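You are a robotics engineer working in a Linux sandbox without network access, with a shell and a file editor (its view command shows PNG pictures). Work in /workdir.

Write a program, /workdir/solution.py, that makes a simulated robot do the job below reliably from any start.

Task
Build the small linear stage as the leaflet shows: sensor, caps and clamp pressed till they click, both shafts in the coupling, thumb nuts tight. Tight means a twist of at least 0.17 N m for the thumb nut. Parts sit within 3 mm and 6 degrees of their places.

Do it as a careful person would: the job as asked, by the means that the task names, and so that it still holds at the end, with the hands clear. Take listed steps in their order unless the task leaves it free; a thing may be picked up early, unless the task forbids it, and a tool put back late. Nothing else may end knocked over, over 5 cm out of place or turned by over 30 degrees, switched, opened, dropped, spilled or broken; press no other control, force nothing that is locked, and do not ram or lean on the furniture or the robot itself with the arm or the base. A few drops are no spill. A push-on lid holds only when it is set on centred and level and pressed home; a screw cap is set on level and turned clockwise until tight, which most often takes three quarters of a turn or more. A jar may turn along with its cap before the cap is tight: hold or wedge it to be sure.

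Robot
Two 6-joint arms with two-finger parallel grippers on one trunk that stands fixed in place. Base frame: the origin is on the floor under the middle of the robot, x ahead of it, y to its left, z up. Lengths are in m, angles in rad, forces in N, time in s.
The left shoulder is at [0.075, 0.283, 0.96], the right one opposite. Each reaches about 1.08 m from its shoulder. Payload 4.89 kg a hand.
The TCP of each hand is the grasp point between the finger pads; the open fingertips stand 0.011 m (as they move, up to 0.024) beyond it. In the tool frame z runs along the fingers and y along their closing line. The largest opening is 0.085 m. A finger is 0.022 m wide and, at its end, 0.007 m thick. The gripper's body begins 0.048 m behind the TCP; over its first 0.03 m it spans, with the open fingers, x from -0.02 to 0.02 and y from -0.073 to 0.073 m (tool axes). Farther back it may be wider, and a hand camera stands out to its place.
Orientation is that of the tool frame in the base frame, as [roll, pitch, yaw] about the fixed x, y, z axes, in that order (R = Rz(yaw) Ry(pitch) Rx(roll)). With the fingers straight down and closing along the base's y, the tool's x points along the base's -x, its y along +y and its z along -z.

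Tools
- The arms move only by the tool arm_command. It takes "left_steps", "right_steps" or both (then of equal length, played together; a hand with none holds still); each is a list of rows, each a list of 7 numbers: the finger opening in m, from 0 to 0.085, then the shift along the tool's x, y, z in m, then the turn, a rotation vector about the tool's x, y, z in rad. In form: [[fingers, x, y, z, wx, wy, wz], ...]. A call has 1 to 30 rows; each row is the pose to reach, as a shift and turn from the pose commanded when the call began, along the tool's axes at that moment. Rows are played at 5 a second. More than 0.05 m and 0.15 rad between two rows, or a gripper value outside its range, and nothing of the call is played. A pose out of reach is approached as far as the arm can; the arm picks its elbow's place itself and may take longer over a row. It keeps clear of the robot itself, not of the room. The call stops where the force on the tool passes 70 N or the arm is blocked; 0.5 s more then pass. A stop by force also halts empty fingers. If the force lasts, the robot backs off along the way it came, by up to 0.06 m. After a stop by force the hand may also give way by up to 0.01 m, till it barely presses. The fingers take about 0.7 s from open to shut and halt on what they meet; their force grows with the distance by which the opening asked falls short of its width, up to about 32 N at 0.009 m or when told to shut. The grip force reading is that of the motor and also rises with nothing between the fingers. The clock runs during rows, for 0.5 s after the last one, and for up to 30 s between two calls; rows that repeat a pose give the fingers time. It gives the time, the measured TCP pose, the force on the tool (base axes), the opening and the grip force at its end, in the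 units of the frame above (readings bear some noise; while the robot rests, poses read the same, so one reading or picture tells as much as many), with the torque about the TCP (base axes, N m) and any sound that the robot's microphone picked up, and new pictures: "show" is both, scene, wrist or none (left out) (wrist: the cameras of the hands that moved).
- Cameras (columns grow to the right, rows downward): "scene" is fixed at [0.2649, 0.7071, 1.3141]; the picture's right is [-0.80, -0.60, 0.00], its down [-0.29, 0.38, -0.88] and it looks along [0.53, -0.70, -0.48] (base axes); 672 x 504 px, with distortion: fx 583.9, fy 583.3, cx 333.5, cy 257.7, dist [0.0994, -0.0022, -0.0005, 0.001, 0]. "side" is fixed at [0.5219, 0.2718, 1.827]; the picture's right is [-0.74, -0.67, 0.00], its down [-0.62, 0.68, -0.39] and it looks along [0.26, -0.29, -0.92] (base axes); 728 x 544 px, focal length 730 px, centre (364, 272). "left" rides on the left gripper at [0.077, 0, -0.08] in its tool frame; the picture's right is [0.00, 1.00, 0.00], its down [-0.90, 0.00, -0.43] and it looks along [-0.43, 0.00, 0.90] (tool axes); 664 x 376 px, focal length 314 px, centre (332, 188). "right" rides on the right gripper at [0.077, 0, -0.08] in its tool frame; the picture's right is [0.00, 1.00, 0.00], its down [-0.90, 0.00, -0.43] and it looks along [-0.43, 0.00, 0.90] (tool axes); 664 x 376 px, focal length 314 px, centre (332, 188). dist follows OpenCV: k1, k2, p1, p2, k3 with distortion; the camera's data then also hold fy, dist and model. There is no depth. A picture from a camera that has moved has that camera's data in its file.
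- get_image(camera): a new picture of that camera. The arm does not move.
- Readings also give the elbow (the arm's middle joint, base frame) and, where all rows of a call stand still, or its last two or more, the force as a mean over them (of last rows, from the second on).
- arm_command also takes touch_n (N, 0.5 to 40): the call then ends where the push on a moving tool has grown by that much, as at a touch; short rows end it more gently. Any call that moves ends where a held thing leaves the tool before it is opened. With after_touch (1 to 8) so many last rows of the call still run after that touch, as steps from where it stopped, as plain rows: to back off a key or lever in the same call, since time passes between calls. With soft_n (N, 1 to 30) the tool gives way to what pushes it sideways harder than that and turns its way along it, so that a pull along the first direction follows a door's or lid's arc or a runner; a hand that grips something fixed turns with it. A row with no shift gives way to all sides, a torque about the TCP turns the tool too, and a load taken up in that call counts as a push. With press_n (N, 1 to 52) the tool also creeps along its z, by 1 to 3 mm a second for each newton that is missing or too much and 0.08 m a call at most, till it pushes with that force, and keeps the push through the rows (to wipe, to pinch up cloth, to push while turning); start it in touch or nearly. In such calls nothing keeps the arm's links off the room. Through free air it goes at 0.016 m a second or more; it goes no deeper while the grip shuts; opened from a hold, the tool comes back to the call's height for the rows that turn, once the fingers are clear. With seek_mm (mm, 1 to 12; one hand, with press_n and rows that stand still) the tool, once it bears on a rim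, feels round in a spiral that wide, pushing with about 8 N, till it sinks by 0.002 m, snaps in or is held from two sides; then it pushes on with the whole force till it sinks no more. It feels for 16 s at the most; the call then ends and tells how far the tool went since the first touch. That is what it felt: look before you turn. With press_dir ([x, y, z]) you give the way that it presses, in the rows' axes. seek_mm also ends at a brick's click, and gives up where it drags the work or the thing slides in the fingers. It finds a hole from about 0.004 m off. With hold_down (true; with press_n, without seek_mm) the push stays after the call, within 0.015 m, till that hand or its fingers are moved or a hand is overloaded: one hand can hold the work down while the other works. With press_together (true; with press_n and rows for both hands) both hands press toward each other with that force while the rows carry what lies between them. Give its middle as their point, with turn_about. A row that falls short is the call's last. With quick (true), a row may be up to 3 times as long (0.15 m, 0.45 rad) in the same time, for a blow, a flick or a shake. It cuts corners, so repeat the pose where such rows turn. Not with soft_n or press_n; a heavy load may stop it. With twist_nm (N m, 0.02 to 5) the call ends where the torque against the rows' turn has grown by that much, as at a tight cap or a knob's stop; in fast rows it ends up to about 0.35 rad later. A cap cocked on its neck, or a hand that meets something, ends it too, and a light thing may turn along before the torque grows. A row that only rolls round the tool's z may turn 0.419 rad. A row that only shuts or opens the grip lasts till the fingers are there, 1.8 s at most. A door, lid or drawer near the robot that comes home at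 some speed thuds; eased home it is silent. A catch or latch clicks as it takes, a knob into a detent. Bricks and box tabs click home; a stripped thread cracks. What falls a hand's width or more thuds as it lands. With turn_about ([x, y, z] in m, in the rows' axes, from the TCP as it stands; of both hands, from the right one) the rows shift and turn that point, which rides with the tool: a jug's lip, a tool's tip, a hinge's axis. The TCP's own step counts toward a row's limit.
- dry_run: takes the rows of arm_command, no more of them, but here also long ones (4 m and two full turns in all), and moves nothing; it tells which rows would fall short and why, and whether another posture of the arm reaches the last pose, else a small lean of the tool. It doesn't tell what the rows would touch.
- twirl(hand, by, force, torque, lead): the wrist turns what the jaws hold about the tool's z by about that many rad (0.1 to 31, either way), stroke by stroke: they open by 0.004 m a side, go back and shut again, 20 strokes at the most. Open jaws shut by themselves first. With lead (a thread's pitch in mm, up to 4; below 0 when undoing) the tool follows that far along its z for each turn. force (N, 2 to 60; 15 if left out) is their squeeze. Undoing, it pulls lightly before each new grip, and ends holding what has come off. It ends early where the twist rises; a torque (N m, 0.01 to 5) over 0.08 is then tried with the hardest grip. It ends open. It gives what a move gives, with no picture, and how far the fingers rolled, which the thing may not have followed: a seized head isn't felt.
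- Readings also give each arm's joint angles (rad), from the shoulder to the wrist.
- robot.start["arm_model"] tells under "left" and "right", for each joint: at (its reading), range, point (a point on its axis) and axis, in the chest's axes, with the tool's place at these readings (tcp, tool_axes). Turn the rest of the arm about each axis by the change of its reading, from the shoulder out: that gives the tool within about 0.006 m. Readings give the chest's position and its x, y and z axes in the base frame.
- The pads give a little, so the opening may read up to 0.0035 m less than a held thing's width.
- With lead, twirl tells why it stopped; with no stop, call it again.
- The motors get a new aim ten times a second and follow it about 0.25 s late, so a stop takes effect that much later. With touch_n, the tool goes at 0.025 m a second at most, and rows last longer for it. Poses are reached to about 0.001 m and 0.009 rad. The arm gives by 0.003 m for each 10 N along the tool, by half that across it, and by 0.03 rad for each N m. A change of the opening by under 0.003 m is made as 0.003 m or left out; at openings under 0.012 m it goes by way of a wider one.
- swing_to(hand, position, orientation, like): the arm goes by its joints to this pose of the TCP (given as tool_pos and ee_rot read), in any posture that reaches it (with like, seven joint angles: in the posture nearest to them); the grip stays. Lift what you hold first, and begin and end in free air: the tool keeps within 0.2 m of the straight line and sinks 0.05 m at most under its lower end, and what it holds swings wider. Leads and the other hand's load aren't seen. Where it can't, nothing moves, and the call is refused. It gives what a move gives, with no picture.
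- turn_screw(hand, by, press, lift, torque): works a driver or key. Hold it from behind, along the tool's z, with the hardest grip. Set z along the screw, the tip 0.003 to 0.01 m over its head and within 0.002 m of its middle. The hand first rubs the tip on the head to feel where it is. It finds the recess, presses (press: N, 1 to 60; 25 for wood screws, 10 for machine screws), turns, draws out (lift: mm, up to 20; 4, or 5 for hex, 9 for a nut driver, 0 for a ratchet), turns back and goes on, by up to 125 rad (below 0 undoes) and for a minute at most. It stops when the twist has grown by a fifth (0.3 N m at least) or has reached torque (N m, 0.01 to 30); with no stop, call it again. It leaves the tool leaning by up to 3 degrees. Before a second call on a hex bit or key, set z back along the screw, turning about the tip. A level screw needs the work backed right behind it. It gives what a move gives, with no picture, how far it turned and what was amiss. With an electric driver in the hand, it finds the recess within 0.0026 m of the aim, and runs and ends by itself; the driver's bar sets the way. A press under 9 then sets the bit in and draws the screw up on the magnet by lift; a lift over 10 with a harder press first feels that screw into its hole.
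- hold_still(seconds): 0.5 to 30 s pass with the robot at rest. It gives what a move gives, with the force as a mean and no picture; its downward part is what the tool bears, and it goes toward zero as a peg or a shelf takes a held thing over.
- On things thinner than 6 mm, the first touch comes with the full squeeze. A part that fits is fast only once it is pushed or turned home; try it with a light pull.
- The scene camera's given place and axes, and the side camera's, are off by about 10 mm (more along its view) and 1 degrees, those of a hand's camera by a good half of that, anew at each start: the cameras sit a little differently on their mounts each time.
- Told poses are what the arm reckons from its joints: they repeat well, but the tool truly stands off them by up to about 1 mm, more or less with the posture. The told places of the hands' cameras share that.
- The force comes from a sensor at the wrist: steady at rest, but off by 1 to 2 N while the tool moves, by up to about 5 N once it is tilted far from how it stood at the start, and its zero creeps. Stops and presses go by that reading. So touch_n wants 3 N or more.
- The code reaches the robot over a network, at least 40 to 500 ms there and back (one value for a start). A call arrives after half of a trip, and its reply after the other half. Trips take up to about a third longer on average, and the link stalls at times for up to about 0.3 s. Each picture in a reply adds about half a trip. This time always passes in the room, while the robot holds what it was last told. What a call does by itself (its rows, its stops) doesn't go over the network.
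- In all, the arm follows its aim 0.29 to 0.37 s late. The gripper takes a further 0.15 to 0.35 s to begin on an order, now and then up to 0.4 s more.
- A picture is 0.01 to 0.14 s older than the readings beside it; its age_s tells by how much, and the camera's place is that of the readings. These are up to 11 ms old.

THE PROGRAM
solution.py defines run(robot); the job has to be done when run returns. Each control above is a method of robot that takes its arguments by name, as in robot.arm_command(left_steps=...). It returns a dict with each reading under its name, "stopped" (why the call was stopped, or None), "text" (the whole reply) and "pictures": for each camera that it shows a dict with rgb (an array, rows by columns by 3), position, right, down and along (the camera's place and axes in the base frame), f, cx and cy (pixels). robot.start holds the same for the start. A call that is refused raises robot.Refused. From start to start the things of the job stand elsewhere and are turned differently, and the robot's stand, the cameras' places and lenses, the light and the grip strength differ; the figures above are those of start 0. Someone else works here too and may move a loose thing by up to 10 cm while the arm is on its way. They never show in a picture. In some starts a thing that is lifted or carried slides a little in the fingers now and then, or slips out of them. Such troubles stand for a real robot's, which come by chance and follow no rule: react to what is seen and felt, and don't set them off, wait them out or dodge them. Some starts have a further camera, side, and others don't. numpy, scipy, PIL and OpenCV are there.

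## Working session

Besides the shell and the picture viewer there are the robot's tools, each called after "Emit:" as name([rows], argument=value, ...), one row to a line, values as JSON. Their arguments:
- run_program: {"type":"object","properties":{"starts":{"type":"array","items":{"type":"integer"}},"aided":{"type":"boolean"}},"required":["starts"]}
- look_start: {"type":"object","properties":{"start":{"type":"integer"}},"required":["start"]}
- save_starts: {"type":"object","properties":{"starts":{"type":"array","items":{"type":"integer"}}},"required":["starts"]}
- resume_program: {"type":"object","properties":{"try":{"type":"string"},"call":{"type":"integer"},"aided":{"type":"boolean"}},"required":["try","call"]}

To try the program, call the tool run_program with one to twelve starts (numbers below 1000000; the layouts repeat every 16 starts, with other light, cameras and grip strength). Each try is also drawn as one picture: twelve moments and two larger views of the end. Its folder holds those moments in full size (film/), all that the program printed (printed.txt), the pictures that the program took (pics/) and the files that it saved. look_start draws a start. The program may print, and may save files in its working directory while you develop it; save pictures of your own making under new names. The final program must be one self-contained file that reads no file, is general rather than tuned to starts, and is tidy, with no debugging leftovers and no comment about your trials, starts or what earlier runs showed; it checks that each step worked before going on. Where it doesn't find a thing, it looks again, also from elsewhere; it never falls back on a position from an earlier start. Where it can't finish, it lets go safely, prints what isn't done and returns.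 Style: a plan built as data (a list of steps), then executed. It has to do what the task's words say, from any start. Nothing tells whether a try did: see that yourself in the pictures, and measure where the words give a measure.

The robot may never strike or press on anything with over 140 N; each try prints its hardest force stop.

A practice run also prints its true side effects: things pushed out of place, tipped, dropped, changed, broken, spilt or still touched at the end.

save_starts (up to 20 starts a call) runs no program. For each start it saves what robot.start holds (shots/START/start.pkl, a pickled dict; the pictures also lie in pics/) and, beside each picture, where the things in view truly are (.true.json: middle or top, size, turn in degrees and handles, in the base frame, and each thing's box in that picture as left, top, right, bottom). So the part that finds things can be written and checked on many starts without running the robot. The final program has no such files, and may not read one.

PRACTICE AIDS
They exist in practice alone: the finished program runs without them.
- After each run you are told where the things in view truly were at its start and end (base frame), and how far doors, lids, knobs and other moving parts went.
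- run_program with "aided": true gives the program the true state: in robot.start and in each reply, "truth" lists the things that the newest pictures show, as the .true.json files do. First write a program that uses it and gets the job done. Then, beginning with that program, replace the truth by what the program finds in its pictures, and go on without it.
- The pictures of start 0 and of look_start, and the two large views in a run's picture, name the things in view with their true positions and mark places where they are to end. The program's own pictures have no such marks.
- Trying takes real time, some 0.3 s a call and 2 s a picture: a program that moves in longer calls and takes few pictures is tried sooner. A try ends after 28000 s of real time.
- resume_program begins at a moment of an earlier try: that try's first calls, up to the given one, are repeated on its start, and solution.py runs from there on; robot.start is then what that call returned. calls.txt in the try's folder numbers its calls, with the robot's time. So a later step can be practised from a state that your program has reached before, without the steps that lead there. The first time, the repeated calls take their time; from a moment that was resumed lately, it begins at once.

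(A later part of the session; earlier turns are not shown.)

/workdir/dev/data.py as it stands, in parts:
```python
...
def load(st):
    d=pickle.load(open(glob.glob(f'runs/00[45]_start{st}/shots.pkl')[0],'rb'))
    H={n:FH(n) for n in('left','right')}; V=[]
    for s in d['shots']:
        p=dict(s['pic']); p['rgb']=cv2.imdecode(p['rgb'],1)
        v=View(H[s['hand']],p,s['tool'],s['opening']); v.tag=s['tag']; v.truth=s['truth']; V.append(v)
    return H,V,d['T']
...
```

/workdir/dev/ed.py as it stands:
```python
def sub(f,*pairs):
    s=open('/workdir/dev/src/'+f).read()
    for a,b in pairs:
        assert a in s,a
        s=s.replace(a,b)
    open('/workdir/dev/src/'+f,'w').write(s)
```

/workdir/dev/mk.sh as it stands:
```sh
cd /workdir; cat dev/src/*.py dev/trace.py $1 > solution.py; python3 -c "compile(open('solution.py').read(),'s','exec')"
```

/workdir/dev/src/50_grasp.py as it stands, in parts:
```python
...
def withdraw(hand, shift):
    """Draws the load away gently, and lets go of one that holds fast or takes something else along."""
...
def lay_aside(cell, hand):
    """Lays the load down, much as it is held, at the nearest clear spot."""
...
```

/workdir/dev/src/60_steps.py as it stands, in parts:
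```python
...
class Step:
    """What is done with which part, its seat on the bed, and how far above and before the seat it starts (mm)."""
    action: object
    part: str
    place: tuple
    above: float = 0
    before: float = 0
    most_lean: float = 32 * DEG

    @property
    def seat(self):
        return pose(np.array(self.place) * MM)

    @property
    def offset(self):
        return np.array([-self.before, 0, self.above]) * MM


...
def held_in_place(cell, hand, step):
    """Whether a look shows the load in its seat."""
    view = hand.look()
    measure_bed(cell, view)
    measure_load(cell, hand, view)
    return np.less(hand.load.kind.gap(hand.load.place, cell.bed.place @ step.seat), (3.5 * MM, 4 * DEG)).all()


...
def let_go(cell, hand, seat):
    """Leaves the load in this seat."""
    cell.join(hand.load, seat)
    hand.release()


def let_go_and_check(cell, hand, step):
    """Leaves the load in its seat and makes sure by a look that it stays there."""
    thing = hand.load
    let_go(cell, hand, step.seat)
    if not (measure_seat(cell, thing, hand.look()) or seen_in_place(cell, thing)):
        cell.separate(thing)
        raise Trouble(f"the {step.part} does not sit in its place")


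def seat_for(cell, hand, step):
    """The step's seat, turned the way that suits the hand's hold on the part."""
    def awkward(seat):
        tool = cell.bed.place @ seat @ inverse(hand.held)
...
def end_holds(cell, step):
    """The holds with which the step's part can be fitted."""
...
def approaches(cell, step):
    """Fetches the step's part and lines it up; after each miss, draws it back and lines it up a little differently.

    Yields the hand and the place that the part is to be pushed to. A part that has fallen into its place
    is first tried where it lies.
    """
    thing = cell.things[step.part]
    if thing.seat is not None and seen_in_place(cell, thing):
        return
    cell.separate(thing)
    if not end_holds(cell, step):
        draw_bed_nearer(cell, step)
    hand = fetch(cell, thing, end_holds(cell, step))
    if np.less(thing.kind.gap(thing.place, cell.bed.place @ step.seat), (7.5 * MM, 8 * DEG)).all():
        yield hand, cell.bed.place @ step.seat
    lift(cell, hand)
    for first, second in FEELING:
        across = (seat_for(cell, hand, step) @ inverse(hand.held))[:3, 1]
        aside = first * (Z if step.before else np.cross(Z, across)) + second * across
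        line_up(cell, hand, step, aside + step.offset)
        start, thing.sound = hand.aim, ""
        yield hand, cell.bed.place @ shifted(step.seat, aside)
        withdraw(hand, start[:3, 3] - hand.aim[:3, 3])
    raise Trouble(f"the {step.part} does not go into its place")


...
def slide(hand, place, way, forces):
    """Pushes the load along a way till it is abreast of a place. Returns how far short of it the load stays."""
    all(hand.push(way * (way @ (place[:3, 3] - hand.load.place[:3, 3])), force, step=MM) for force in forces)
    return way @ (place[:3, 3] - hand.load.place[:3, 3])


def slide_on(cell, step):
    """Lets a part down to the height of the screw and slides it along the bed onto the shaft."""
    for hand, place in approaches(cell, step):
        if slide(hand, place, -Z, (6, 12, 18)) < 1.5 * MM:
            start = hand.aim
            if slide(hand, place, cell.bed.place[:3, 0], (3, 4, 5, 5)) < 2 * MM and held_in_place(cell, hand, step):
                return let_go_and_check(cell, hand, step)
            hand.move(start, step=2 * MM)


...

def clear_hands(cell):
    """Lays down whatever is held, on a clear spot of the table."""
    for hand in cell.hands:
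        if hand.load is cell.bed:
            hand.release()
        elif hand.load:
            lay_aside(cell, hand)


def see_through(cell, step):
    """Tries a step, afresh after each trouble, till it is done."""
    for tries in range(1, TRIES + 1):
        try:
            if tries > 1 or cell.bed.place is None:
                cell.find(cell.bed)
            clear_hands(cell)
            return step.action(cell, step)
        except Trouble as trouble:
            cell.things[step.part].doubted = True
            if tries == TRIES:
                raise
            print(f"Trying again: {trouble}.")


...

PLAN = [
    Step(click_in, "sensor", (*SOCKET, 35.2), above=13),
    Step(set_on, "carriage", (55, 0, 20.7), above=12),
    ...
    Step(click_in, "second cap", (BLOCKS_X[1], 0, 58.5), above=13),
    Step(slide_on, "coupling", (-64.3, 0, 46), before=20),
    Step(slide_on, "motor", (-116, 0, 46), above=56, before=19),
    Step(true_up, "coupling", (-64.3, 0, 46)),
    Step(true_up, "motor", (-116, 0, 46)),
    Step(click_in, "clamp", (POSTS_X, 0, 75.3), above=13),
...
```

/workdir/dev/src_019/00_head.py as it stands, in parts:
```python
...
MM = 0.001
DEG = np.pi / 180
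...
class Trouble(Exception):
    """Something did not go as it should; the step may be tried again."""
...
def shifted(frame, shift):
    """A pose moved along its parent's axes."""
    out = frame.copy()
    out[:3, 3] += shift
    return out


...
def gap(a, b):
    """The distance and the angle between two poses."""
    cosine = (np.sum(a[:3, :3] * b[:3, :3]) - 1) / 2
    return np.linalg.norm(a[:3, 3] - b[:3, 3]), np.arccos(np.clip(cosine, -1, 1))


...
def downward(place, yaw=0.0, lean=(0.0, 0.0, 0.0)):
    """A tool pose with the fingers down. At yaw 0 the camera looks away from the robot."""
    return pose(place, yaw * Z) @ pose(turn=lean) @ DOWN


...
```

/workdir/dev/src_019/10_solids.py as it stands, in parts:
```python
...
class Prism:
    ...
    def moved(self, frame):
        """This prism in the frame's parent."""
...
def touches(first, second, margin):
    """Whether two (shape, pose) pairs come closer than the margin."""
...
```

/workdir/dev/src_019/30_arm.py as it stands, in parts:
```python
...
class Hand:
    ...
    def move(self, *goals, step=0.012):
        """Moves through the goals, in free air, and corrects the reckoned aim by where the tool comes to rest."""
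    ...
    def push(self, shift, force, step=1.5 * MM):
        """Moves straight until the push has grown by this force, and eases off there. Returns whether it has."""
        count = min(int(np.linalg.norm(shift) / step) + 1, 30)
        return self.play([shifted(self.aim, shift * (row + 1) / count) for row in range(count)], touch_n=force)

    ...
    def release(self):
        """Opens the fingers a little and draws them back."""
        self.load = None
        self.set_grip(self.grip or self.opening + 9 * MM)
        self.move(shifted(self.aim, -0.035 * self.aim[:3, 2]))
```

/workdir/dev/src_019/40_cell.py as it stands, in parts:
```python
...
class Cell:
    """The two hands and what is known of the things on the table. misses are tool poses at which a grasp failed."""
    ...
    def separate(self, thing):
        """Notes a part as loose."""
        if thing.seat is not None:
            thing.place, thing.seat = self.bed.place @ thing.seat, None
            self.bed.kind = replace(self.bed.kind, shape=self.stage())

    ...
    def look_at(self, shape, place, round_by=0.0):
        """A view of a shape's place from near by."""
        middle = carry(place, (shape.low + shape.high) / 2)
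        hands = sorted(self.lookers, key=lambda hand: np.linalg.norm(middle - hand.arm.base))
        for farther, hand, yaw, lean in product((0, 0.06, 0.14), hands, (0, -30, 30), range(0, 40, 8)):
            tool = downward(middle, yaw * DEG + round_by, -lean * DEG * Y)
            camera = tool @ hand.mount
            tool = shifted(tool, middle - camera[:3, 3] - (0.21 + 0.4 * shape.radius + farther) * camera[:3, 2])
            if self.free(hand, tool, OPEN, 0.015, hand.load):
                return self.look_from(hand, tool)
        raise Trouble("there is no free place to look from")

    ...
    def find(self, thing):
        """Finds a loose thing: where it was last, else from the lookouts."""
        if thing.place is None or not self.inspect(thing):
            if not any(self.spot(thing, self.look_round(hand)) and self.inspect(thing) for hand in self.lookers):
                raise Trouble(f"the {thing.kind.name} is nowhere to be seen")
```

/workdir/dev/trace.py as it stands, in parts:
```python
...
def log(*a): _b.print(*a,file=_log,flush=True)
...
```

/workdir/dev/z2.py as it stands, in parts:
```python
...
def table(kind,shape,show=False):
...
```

View /workdir/dev/m1.png

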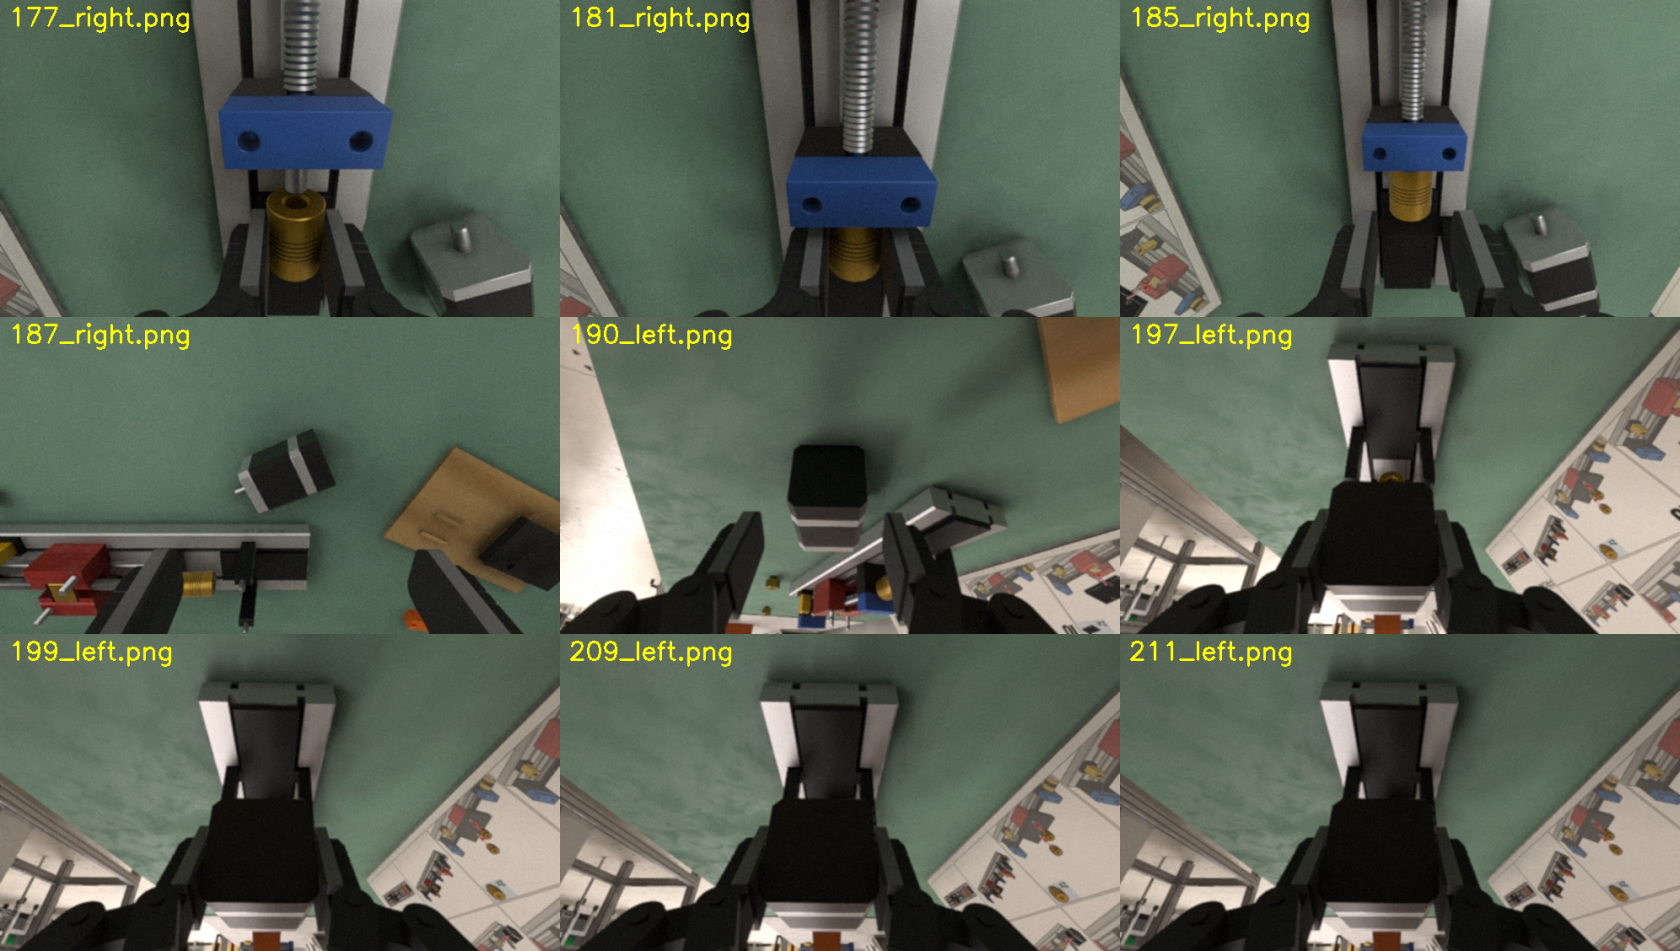

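```bash
cd /workdir && cp solution.py dev/sol_022.py && printf 'PLAN=PLAN[:9]\nTRIES=2\n' > dev/short.py && sed -i 's/^PLAN=PLAN\[:9\]/_P=[s.part for s in PLAN]; PLAN=PLAN[:9]\n_ci=Cell.__init__\nCell.__init__=lambda c,r,p:_ci(c,r,_P)/' dev/short.py && sh dev/mk.sh dev/short.py
```

```text
(no output)
```

Emit:
run_program(starts=[5002], aided=true)

```text
start 5002: the program ran to its end; ended at 444 s after 204 calls; force stops 0; side effects: none; picture: runs/023_start5002/film.png
truly, at the start (base frame, m): stage bed middle [0.885, -0.2, 0.778], turned -90.0 degrees; small carriage middle [0.767, -0.455, 0.767], turned 62.0 degrees; lead screw middle [0.75, -0.258, 0.751], turned -80.0 degrees; shaft coupling middle [0.85, 0.106, 0.757], turned 162.0 degrees; stepper motor middle [0.782, -0.059, 0.761], turned -65.0 degrees; stage plate middle [0.873, 0.2, 0.761], turned -116.0 degrees; limit sensor middle [0.979, -0.458, 0.755], turned 162.0 degrees; bearing cap middle [0.922, -0.493, 0.748], turned -68.0 degrees; bearing cap middle [0.97, -0.302, 0.748], turned -52.0 degrees; motor clamp middle [0.991, 0.13, 0.748], turned -11.0 degrees; thumb nut middle [0.812, -0.342, 0.749], turned 175.0 degrees; thumb nut middle [0.869, -0.639, 0.749], turned 8.0 degrees; parts rest middle [0.853, 0.16, 0.748], turned -116.0 degrees
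truly, at the end (base frame, m): stage bed middle [0.886, -0.2, 0.778], turned -90.0 degrees; small carriage middle [0.886, -0.255, 0.787], turned 90.0 degrees; lead screw middle [0.886, -0.252, 0.786], turned -90.0 degrees; shaft coupling middle [0.886, -0.136, 0.785], turned 0.0 degrees; stepper motor middle [0.886, -0.093, 0.786], turned -90.0 degrees; stage plate middle [0.873, 0.2, 0.761], turned -116.0 degrees; limit sensor middle [0.859, -0.321, 0.775], turned -90.0 degrees; bearing cap middle [0.886, -0.359, 0.799], turned -90.0 degrees; bearing cap middle [0.886, -0.163, 0.799], turned -90.0 degrees; motor clamp middle [0.991, 0.13, 0.748], turned -11.0 degrees; thumb nut middle [0.812, -0.342, 0.749], turned 175.0 degrees; thumb nut middle [0.869, -0.639, 0.749], turned 8.0 degrees
The linear stage is built.
```

```bash
cd /workdir && grep -A48 "STEP slide_on motor" runs/023_start5002/log.txt | cut -c1-175 | sed 's/  */ /g'
```

```text
STEP slide_on motor call 155 t 332.7 cpu 56
 inspect motor True [779.1 -52.7 759.4][ 0. 0. -65.6] pic 45 | true err [ 0.5 -0.9 -1.6] tilt 0 on bed [-148.3 -107.4 21. ]
 grasp left w 0.042 cost 0.0 lean 30 roll -45 spare 182 stop False
 load pic 47 score 0.73 d [-0.5 -0. -1.2] [-0.1 0.1 -0.2] w 0.042 | true err [ 1.6 -0.4 -0.1] tilt 0 on bed [-135. -2.1 122. ]
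 bed True 0.57 d [-0.2 1.4 -0.9][ 0.1 -0. -0.1] | true err [ 1. -0.6 -1.4] tilt 0
 load pic 48 score 0.73 d [-0.4 0. -1.3] [-0.1 0.1 -0.1] w 0.042 | true err [ 0.9 -1.2 -0.2] tilt 0 on bed [-136. 0. 100.]
 bed True 0.47 d [ 0.4 0.1 -0.2][ 0.1 -0. 0.1] | true err [ 1.1 -1. -1.6] tilt 0
 at [-135.3 -0.1 47.2][-0. 0. -0.1]
 # 171 l {'touch_n': 3} F [-0.8, -0.6, -3.3] M [-0.05, -0.07, -0.05] w 0.042 stopped in row 3 touch 
 at [-135. -0.1 47.3][-0. -0.1 -0.2]
 # 172 l {'touch_n': 4} F [-0.9, -0.6, -4.0] M [-0.09, -0.11, -0.03] w 0.042 stopped in row 4 touch 
 at [-133.5 -0.1 47.3][-0. 0. -0.3]
 # 173 l {'touch_n': 5} F [0.3, -0.5, -4.1] M [-0.07, -0.03, 0.0] w 0.042 stopped in row 5 touch 
 at [-131.7 -0.1 47.2][-0. 0. -0.1]
 # 174 l {'touch_n': 5} F [-1.5, -0.5, -4.7] M [-0.13, -0.08, -0.06] w 0.042 stopped in row 4 touch 
 at [-131.2 0. 47.2][-0. 0. -0.3]
 load pic 49 score 0.73 d [-0.5 0. -1.3] [-0.1 0.1 -0.1] w 0.042 | true err [ 1.1 -0.8 -0.5] tilt 0 on bed [-135. 0. 100.]
 bed True 0.45 d [-0.1 0.2 -0. ][ 0.1 0. -0. ] | true err [ 1.3 -0.9 -1.6] tilt 0
 # 179 l {'touch_n': 6} F [-0.3, 0.3, -5.9] M [-0.1, -0.08, 0.05] w 0.042 stopped in row 14 touch 
 at [-134.8 -0.1 83.8][-0.1 -0.2 -0.3]
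 # 180 l {'touch_n': 12} F [-0.6, 0.5, -4.4] M [-0.08, -0.06, 0.02] w 0.042 None 
 at [-135.2 -0.2 47.4][-0.1 0. 0.1]
 # 181 l {'touch_n': 3} F [-1.4, -0.3, -4.4] M [-0.09, -0.01, -0.05] w 0.042 stopped in row 3 touch 
 at [-134.6 -0.4 47.6][-0.1 -0.1 0.1]
 # 182 l {'touch_n': 4} F [-1.1, -0.1, -4.5] M [-0.08, -0.02, 0.0] w 0.042 stopped in row 14 touch 
 at [-123.3 -0.1 47.4][-0.1 -0.1 0.1]
 # 183 l {'touch_n': 5} F [0.8, 1.0, -4.4] M [-0.07, 0.01, 0.04] w 0.042 None 
 at [-115.9 -0.8 47.3][-0.1 0. 0.2]
 bed False 0.26 d [0. 0. 0.][0. 0. 0.] | true err [ 1.3 -0.9 -1.6] tilt 0
 load pic 50 score 0.76 d [-0.6 -0. -1.2] [-0.2 0. -0.2] w 0.042 | true err [ 1.2 -1. -0.6] tilt 0 on bed [-116. -1.1 46. ]
 held_in_place True [-115.8 -0.8 47.3][-0.1 -0. 0.3] spare 26
 bed True 0.51 d [-0.4 -0.2 0.4][ 0. 0.2 -0.1] | true err [ 1. -0.5 -1.2] tilt 0
 SEATED motor True 0.7 [-116. 0. 46.] pic 51 | carriage[55. 0. 20.5] screw[55. 0. 46.] coupling[-60. 0. 46.] motor[-115. -0.1 46. ]
STEP true_up coupling call 187 t 403.1 cpu 60
 bed True 0.73 d [ 0.2 -1.5 0.4][-0.2 -0.2 -0. ] | true err [-0.4 -0.7 -0.8] tilt 0
 SEATED coupling True 0.8 [-60.6 0. 46. ] pic 52 | carriage[55. 0. 20.5] screw[55. 0. 46.] coupling[-60. 0. 46.] motor[-115. -0.1 46. ]
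 # 196 r {'touch_n': 5} F [0.6, 0.8, -1.0] M [-0.1, 0.08, 0.01] w 0.022 None 
 at [-64.7 0.5 46. ][180. -0.2 -0.5]
 bed True 0.73 d [ 0. 0.2 -0.3][-0.1 -0. 0. ] | true err [-0.3 -0.7 -1.2] tilt 0
 SEATED coupling True 0.84 [-64.2 0. 46. ] pic 54 | carriage[55. 0. 20.5] screw[55. 0. 46.] coupling[-64. 0. 45.] motor[-115. 0. 46.]
STEP true_up motor call 200 t 433.9 cpu 61
 bed True 0.77 d [ 0.5 -0.2 0. ][-0.1 0. -0. ] | true err [-0.5 -1.2 -1.1] tilt 0
 SEATED motor True 0.86 [-115.9 0. 46. ] pic 55 | carriage[55. 0. 20.5] screw[55. 0. 46.] coupling[-64. 0. 45.] motor[-115. 0. 46.]
PRINT The linear stage is built.
END cpu 62 calls 204 pics 56
```

```bash
cd /workdir && cat > dev/e1.py <<'E'
exec(open('dev/ed.py').read())
sub('40_cell.py',
('''        """A view of a shape's place from near by."""
''','''        """A view of a shape's place from near by, from as far round by this angle as a hand gets."""
'''),
('''        for farther, hand, yaw, lean in product((0, 0.06, 0.14), hands, (0, -30, 30), range(0, 40, 8)):
            tool = downward(middle, yaw * DEG + round_by, -lean * DEG * Y)
''','''        for share, farther, hand, yaw, lean in product((1, 0.5, 0), (0, 0.06, 0.14), hands, (0, -30, 30), range(0, 40, 8)):
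            tool = downward(middle, yaw * DEG + share * round_by, -lean * DEG * Y)
'''))
sub('60_steps.py',
('''    """What is done with which part, its seat on the bed, and how far above and before the seat it starts (mm)."""
''','''    """What is done with which part, its seat on the bed, and how far above and before the seat it starts (mm).

    upsets is an earlier step that a miss of this one may undo.
    """
'''),
('''    most_lean: float = 32 * DEG
''','''    most_lean: float = 32 * DEG
    most_force: float = 5
    upsets: object = None
'''),
('''    Yields the hand and the place that the part is to be pushed to. A part that has fallen into its place
    is first tried where it lies.
''','''    Yields the hand and the place that the part is to be pushed to. A part that already lies in its place,
    or on the last stretch to it, is first tried from there.
'''),
('''    cell.separate(thing)
    if not end_holds(cell, step):
''','''    cell.separate(thing)
    if step.upsets and thing.doubted:
        cell.find(thing)
        if not touches(thing.body, cell.bed.body, 5 * MM):
            see_through(cell, step.upsets)
    if not end_holds(cell, step):
'''),
('''    if np.less(thing.kind.gap(thing.place, cell.bed.place @ step.seat), (7.5 * MM, 8 * DEG)).all():
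''','''    stretch = [cell.bed.place @ shifted(step.seat, share * step.offset * X) for share in (0, 0.5, 1)]
    if any(np.less(thing.kind.gap(thing.place, place), (7.5 * MM, 8 * DEG)).all() for place in stretch):
'''),
('''    """Pushes the load along a way till it is abreast of a place. Returns how far short of it the load stays."""
    all(hand.push(way * (way @ (place[:3, 3] - hand.load.place[:3, 3])), force, step=MM) for force in forces)
    return way @ (place[:3, 3] - hand.load.place[:3, 3])
''','''    """Pushes the load along a way, harder after each stop, till it is abreast of a place. Returns how far short it stays."""
    def short():
        return way @ (place[:3, 3] - hand.load.place[:3, 3])

    for force in forces:
        if not hand.push(way * short(), force, step=MM) or short() < 0.7 * MM:
            break
    return short()
'''),
('''            start = hand.aim
            if slide(hand, place, cell.bed.place[:3, 0], (3, 4, 5, 5)) < 2 * MM and held_in_place(cell, hand, step):
                return let_go_and_check(cell, hand, step)
            hand.move(start, step=2 * MM)
''','''            start, forces = hand.aim, [step.most_force * share / 18 for share in range(11, 19)]
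            if slide(hand, place, cell.bed.place[:3, 0], forces) < 2 * MM and held_in_place(cell, hand, step):
                return let_go_and_check(cell, hand, step)
            hand.move(start, step=2 * MM)
            if step.upsets:
                withdraw(hand, step.offset * Z)
                raise Trouble(f"the {step.part} does not slide into the {step.upsets.part}")
'''),
('''    """Lays down whatever is held, on a clear spot of the table."""
    for hand in cell.hands:
        if hand.load is cell.bed:
            hand.release()
        elif hand.load:
            lay_aside(cell, hand)
''','''    """Lays down whatever is held on a clear spot of the table, after a look whether the bed has moved."""
    for hand in cell.hands:
        if hand.load is cell.bed:
            hand.release()
        elif hand.load:
            with suppress(Trouble):
                cell.find(cell.bed)
        if hand.load:
            lay_aside(cell, hand)
'''),
('''            if tries > 1 or cell.bed.place is None:
                cell.find(cell.bed)
            clear_hands(cell)
''','''            clear_hands(cell)
            if tries > 1 or cell.bed.place is None:
                cell.find(cell.bed)
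'''),
('''PLAN = [
''','''FIT_COUPLING = Step(slide_on, "coupling", (-64.3, 0, 46), before=20)
PLAN = [
'''),
('''    Step(slide_on, "coupling", (-64.3, 0, 46), before=20),
    Step(slide_on, "motor", (-116, 0, 46), above=56, before=19),
''','''    FIT_COUPLING,
    Step(slide_on, "motor", (-116, 0, 46), above=56, before=19, most_force=9, upsets=FIT_COUPLING),
'''))
E
python3 dev/e1.py; cat dev/inject.py
```

```text
# ======================= DEV: let go of the load at random moments, to practise the recovery
_I=dict(fuse=None,left=8,rng=None,p=.35)
def _arm_fuse(r,c,t,hold):
    if _I['rng'] is None: _I['rng']=np.random.default_rng(int(abs(c.bed.place[0,3])*1e6))
    _I['fuse']=int(_I['rng'].integers(0,30)) if t is not c.bed and _I['left'] and _I['rng'].random()<_I['p'] else None
_wrap(None,'take_hold',_arm_fuse)
_play0=Hand.play
def _play(h,poses,**o):
    if h.load and _I['fuse'] is not None and not o:
        _I['fuse']-=len(poses)
        if _I['fuse']<0:
            k=len(poses)+_I['fuse']; poses=(poses+poses[-1:]*3)[:k+3]; _I['fuse']=None; _I['left']-=1
            st=[inverse(h.aim)@g for g in poses]
            rows=[[float(v) for v in (0 if i<k else min(h.opening+.012,.085),*s[:3,3],*turn_of(s))] for i,s in enumerate(st)]
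            h.order(h.robot.arm_command,**{h.name+'_steps':rows}); h.aim=poses[-1]
            log('INJECT drop',h.load.kind.name,_rel(h.load.place))
            return _play0(h,[h.aim]*6)
    return _play0(h,poses,**o)
Hand.play=_play
_st=see_through; _skip=set()
def see_through(c,s):
    if s.part in _skip: return
    try: _st(c,s)
    except Trouble as e:
        log('TROUBLE FATAL',e); _skip.add(s.part)
        if s.part in('carriage','screw','plate'): raise
```

```bash
cd /workdir && cat > dev/e1.py <<'E'
exec(open('dev/ed.py').read())
sub('60_steps.py',
('upsets is an earlier step that a miss of this one may undo.','upsets are the steps whose work a miss of this one may undo.'),
('    upsets: object = None\n','    upsets: tuple = ()\n'),
('''        if not touches(thing.body, cell.bed.body, 5 * MM):
            see_through(cell, step.upsets)
''','''        if not touches(thing.body, cell.bed.body, 5 * MM):
            for earlier in step.upsets:
                see_through(cell, earlier)
'''),
('''f"the {step.part} does not slide into the {step.upsets.part}"''','''f"the {step.part} does not slide home"'''),
('''FIT_COUPLING = Step(slide_on, "coupling", (-64.3, 0, 46), before=20)
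''','''FIT_COUPLING = Step(slide_on, "coupling", (-64.3, 0, 46), before=20)
CENTRE_COUPLING = Step(true_up, "coupling", (-64.3, 0, 46))
'''),
('upsets=FIT_COUPLING),','upsets=(FIT_COUPLING, CENTRE_COUPLING)),'),
('''    Step(true_up, "coupling", (-64.3, 0, 46)),
''','''    CENTRE_COUPLING,
'''))
E
python3 dev/e1.py; cat > dev/short.py <<'E'

_P=[s.part for s in PLAN]; PLAN=PLAN[1:9]
_ci=Cell.__init__
Cell.__init__=lambda c,r,p:_ci(c,r,_P)
_V={}
def _var(c):
    y=c.bed.place[1,3]; x=c.bed.place[0,3]
    return _V.setdefault('v','A' if x>.878 else 'B' if x>.84 else 'C')
_hip=held_in_place
def held_in_place(c,h,s):
    r=_hip(c,h,s); v=_var(c)
    if r and 'done' not in _V:
        if v=='A' and s.part=='motor': _V['done']=1; log('INJECT A'); return False
        if v!='A' and s.part=='coupling': _V['done']=0; log('INJECT',v); h.push(-(9 if v=='B' else 17)*MM*c.bed.place[:3,0],8,step=MM)
    return r
_lg=let_go_and_check
def let_go_and_check(c,h,s):
    if _V.get('done')==0: _V['done']=1; return let_go(c,h,s.seat)
    return _lg(c,h,s)
E
sh dev/mk.sh dev/short.py
```

```text
(no output)
```

Emit:
run_program(starts=[5002,128,124,131], aided=true)

```text
start 5002: the program ran to its end; ended at 806 s after 392 calls; force stops 0; side effects: none; picture: runs/024_start5002/film.png
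truly, at the start (base frame, m): stage bed middle [0.885, -0.2, 0.778], turned -90.0 degrees; small carriage middle [0.767, -0.455, 0.767], turned 62.0 degrees; lead screw middle [0.75, -0.258, 0.751], turned -80.0 degrees; shaft coupling middle [0.85, 0.106, 0.757], turned 162.0 degrees; stepper motor middle [0.782, -0.059, 0.761], turned -65.0 degrees; stage plate middle [0.873, 0.2, 0.761], turned -116.0 degrees; limit sensor middle [0.979, -0.458, 0.755], turned 162.0 degrees; bearing cap middle [0.922, -0.493, 0.748], turned -68.0 degrees; bearing cap middle [0.97, -0.302, 0.748], turned -52.0 degrees; motor clamp middle [0.991, 0.13, 0.748], turned -11.0 degrees; thumb nut middle [0.812, -0.342, 0.749], turned 175.0 degrees; thumb nut middle [0.869, -0.639, 0.749], turned 8.0 degrees; parts rest middle [0.853, 0.16, 0.748], turned -116.0 degrees
truly, at the end (base frame, m): stage bed middle [0.885, -0.201, 0.778], turned -90.0 degrees; small carriage middle [0.885, -0.256, 0.787], turned 90.0 degrees; lead screw middle [0.885, -0.254, 0.786], turned -90.0 degrees; shaft coupling middle [0.886, -0.136, 0.785], turned 0.0 degrees; stepper motor middle [0.886, -0.093, 0.786], turned -90.0 degrees; stage plate middle [0.873, 0.2, 0.761], turned -116.0 degrees; limit sensor middle [0.979, -0.458, 0.755], turned 162.0 degrees; bearing cap middle [0.885, -0.36, 0.799], turned -90.0 degrees; bearing cap middle [0.885, -0.164, 0.799], turned -90.0 degrees; motor clamp middle [0.991, 0.13, 0.748], turned -11.0 degrees; thumb nut middle [0.812, -0.342, 0.749], turned 175.0 degrees; thumb nut middle [0.869, -0.639, 0.749], turned 8.0 degrees
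Trying again: the motor does not slide home.
Trying again: the coupling does not go into its place.
The linear stage is built.

start 128: the program ran to its end; ended at 476 s after 195 calls; force stops 0; side effects: none; picture: runs/024_start128/film.png
truly, at the start (base frame, m): stage bed middle [0.881, -0.032, 0.778], turned -92.0 degrees; small carriage middle [0.889, -0.509, 0.767], turned 44.0 degrees; lead screw middle [0.781, 0.061, 0.751], turned 82.0 degrees; shaft coupling middle [0.97, 0.284, 0.757], turned -145.0 degrees; stepper motor middle [0.686, -0.052, 0.761], turned -79.0 degrees; stage plate middle [0.909, 0.36, 0.761], turned -63.0 degrees; limit sensor middle [0.686, -0.186, 0.755], turned -38.0 degrees; bearing cap middle [0.773, -0.226, 0.748], turned 75.0 degrees; bearing cap middle [1.015, -0.392, 0.748], turned 55.0 degrees; motor clamp middle [0.707, 0.045, 0.748], turned 10.0 degrees; thumb nut middle [0.839, -0.4, 0.749], turned 75.0 degrees; thumb nut middle [0.721, -0.432, 0.749], turned 19.0 degrees; parts rest middle [0.929, 0.32, 0.748], turned -63.0 degrees
truly, at the end (base frame, m): stage bed middle [0.882, -0.033, 0.778], turned -92.0 degrees; small carriage middle [0.88, -0.087, 0.787], turned 89.0 degrees; lead screw middle [0.88, -0.084, 0.786], turned -92.0 degrees; shaft coupling middle [0.884, 0.031, 0.785], turned 177.0 degrees; stepper motor middle [0.885, 0.075, 0.786], turned -91.0 degrees; stage plate middle [0.909, 0.36, 0.761], turned -63.0 degrees; limit sensor middle [0.686, -0.186, 0.755], turned -38.0 degrees; bearing cap middle [0.878, -0.192, 0.799], turned 89.0 degrees; bearing cap middle [0.883, 0.004, 0.799], turned 88.0 degrees; motor clamp middle [0.707, 0.045, 0.748], turned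 10.0 degrees; thumb nut middle [0.839, -0.4, 0.749], turned 75.0 degrees; thumb nut middle [0.721, -0.432, 0.749], turned 19.0 degrees
Trying again: the motor does not slide home.
The linear stage is built.

start 124: the program ran to its end; ended at 2934 s after 1064 calls; force stops 0; side effects: none; picture: runs/024_start124/film.png
truly, at the start (base frame, m): stage bed middle [0.865, -0.152, 0.778], turned -89.0 degrees; small carriage middle [0.898, -0.443, 0.767], turned -171.0 degrees; lead screw middle [0.762, -0.143, 0.751], turned -106.0 degrees; shaft coupling middle [0.902, 0.242, 0.757], turned 171.0 degrees; stepper motor middle [0.721, 0.235, 0.761], turned -80.0 degrees; stage plate middle [0.911, 0.339, 0.761], turned -107.0 degrees; limit sensor middle [0.665, 0.022, 0.755], turned 175.0 degrees; bearing cap middle [0.951, -0.118, 0.748], turned 102.0 degrees; bearing cap middle [0.74, -0.304, 0.748], turned 33.0 degrees; motor clamp middle [0.875, 0.108, 0.748], turned -31.0 degrees; thumb nut middle [0.681, -0.285, 0.749], turned -2.0 degrees; thumb nut middle [0.943, -0.513, 0.749], turned 61.0 degrees; parts rest middle [0.898, 0.296, 0.748], turned -107.0 degrees
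truly, at the end (base frame, m): stage bed middle [0.81, -0.135, 0.778], turned -73.0 degrees; small carriage middle [0.811, -0.139, 0.787], turned -73.0 degrees; lead screw middle [0.785, 0.033, 0.774], turned -83.0 degrees; shaft coupling middle [0.787, -0.076, 0.771], turned -163.0 degrees; stepper motor middle [0.724, -0.096, 0.761], turned -60.0 degrees; stage plate middle [0.911, 0.339, 0.761], turned -107.0 degrees; limit sensor middle [0.665, 0.022, 0.755], turned 175.0 degrees; bearing cap middle [0.79, -0.284, 0.748], turned 90.0 degrees; bearing cap middle [0.885, -0.099, 0.748], turned -33.0 degrees; motor clamp middle [0.875, 0.108, 0.748], turned -31.0 degrees; thumb nut middle [0.681, -0.285, 0.749], turned -2.0 degrees; thumb nut middle [0.943, -0.513, 0.749], turned 61.0 degrees
Trying again: the motor does not slide home.
Trying again: the coupling is stuck.
Trying again: the coupling is stuck.
Trying again: the fingers did not close on the coupling as they should.
Trying again: the coupling is stuck.
Trying again: the coupling is stuck.
Trying again: the coupling is stuck.
Trying again: the coupling is stuck.
Trying again: the coupling is stuck.
Trying again: the coupling slipped out of the fingers.
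Trying again: the left arm was stopped: stopped in row 3 (left hand): the held thing left the tool; the commanded pose is now the measured one.
Trying again: the coupling is stuck.
Trying again: the fingers did not close on the coupling as they should.
Trying again: the coupling is stuck.
Trying again: the fingers did not close on the coupling as they should.
Trying again: the coupling is stuck.
Trying again: the coupling does not sit in its place.
Trying again: the coupling does not sit in its place.
Trying again: the fingers did not close on the coupling as they should.
Trying again: the bed is nowhere to be seen.
Trying again: the bed is nowhere to be seen.
Trying again: the bed is nowhere to be seen.
Trying again: the bed is nowhere to be seen.
Trying again: the bed is nowhere to be seen.
Trying again: the bed is nowhere to be seen.
Trying again: the bed is nowhere to be seen.
Trying again: the bed is nowhere to be seen.
Stopped: the bed is nowhere to be seen. Not done: motor (slide_on), coupling (true_up), motor (true_up)

start 131: the program ran to its end; ended at 673 s after 261 calls; force stops 0; side effects: none; picture: runs/024_start131/film.png
truly, at the start (base frame, m): stage bed middle [0.817, 0.014, 0.778], turned -89.0 degrees; small carriage middle [0.665, -0.047, 0.767], turned -151.0 degrees; lead screw middle [0.672, 0.118, 0.751], turned 121.0 degrees; shaft coupling middle [0.954, 0.308, 0.757], turned -151.0 degrees; stepper motor middle [0.722, 0.295, 0.761], turned -154.0 degrees; stage plate middle [0.902, 0.39, 0.761], turned -69.0 degrees; limit sensor middle [0.755, -0.281, 0.755], turned 130.0 degrees; bearing cap middle [0.671, -0.17, 0.748], turned 97.0 degrees; bearing cap middle [0.799, -0.317, 0.748], turned 85.0 degrees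; motor clamp middle [0.918, -0.098, 0.748], turned 145.0 degrees; thumb nut middle [0.86, -0.356, 0.749], turned -44.0 degrees; thumb nut middle [0.796, -0.241, 0.749], turned 176.0 degrees
truly, at the end (base frame, m): stage bed middle [0.817, 0.005, 0.778], turned -89.0 degrees; small carriage middle [0.818, -0.05, 0.787], turned -89.0 degrees; lead screw middle [0.818, -0.048, 0.786], turned -89.0 degrees; shaft coupling middle [0.816, 0.07, 0.786], turned -179.0 degrees; stepper motor middle [0.815, 0.113, 0.786], turned -89.0 degrees; stage plate middle [0.902, 0.39, 0.761], turned -69.0 degrees; limit sensor middle [0.755, -0.281, 0.755], turned 130.0 degrees; bearing cap middle [0.82, -0.154, 0.799], turned 91.0 degrees; bearing cap middle [0.817, 0.042, 0.799], turned 91.0 degrees; motor clamp middle [0.918, -0.098, 0.748], turned 145.0 degrees; thumb nut middle [0.86, -0.356, 0.749], turned -44.0 degrees; thumb nut middle [0.796, -0.241, 0.749], turned 176.0 degrees
Trying again: the screw is no longer where it was.
Trying again: the motor does not slide home.
The linear stage is built.
```

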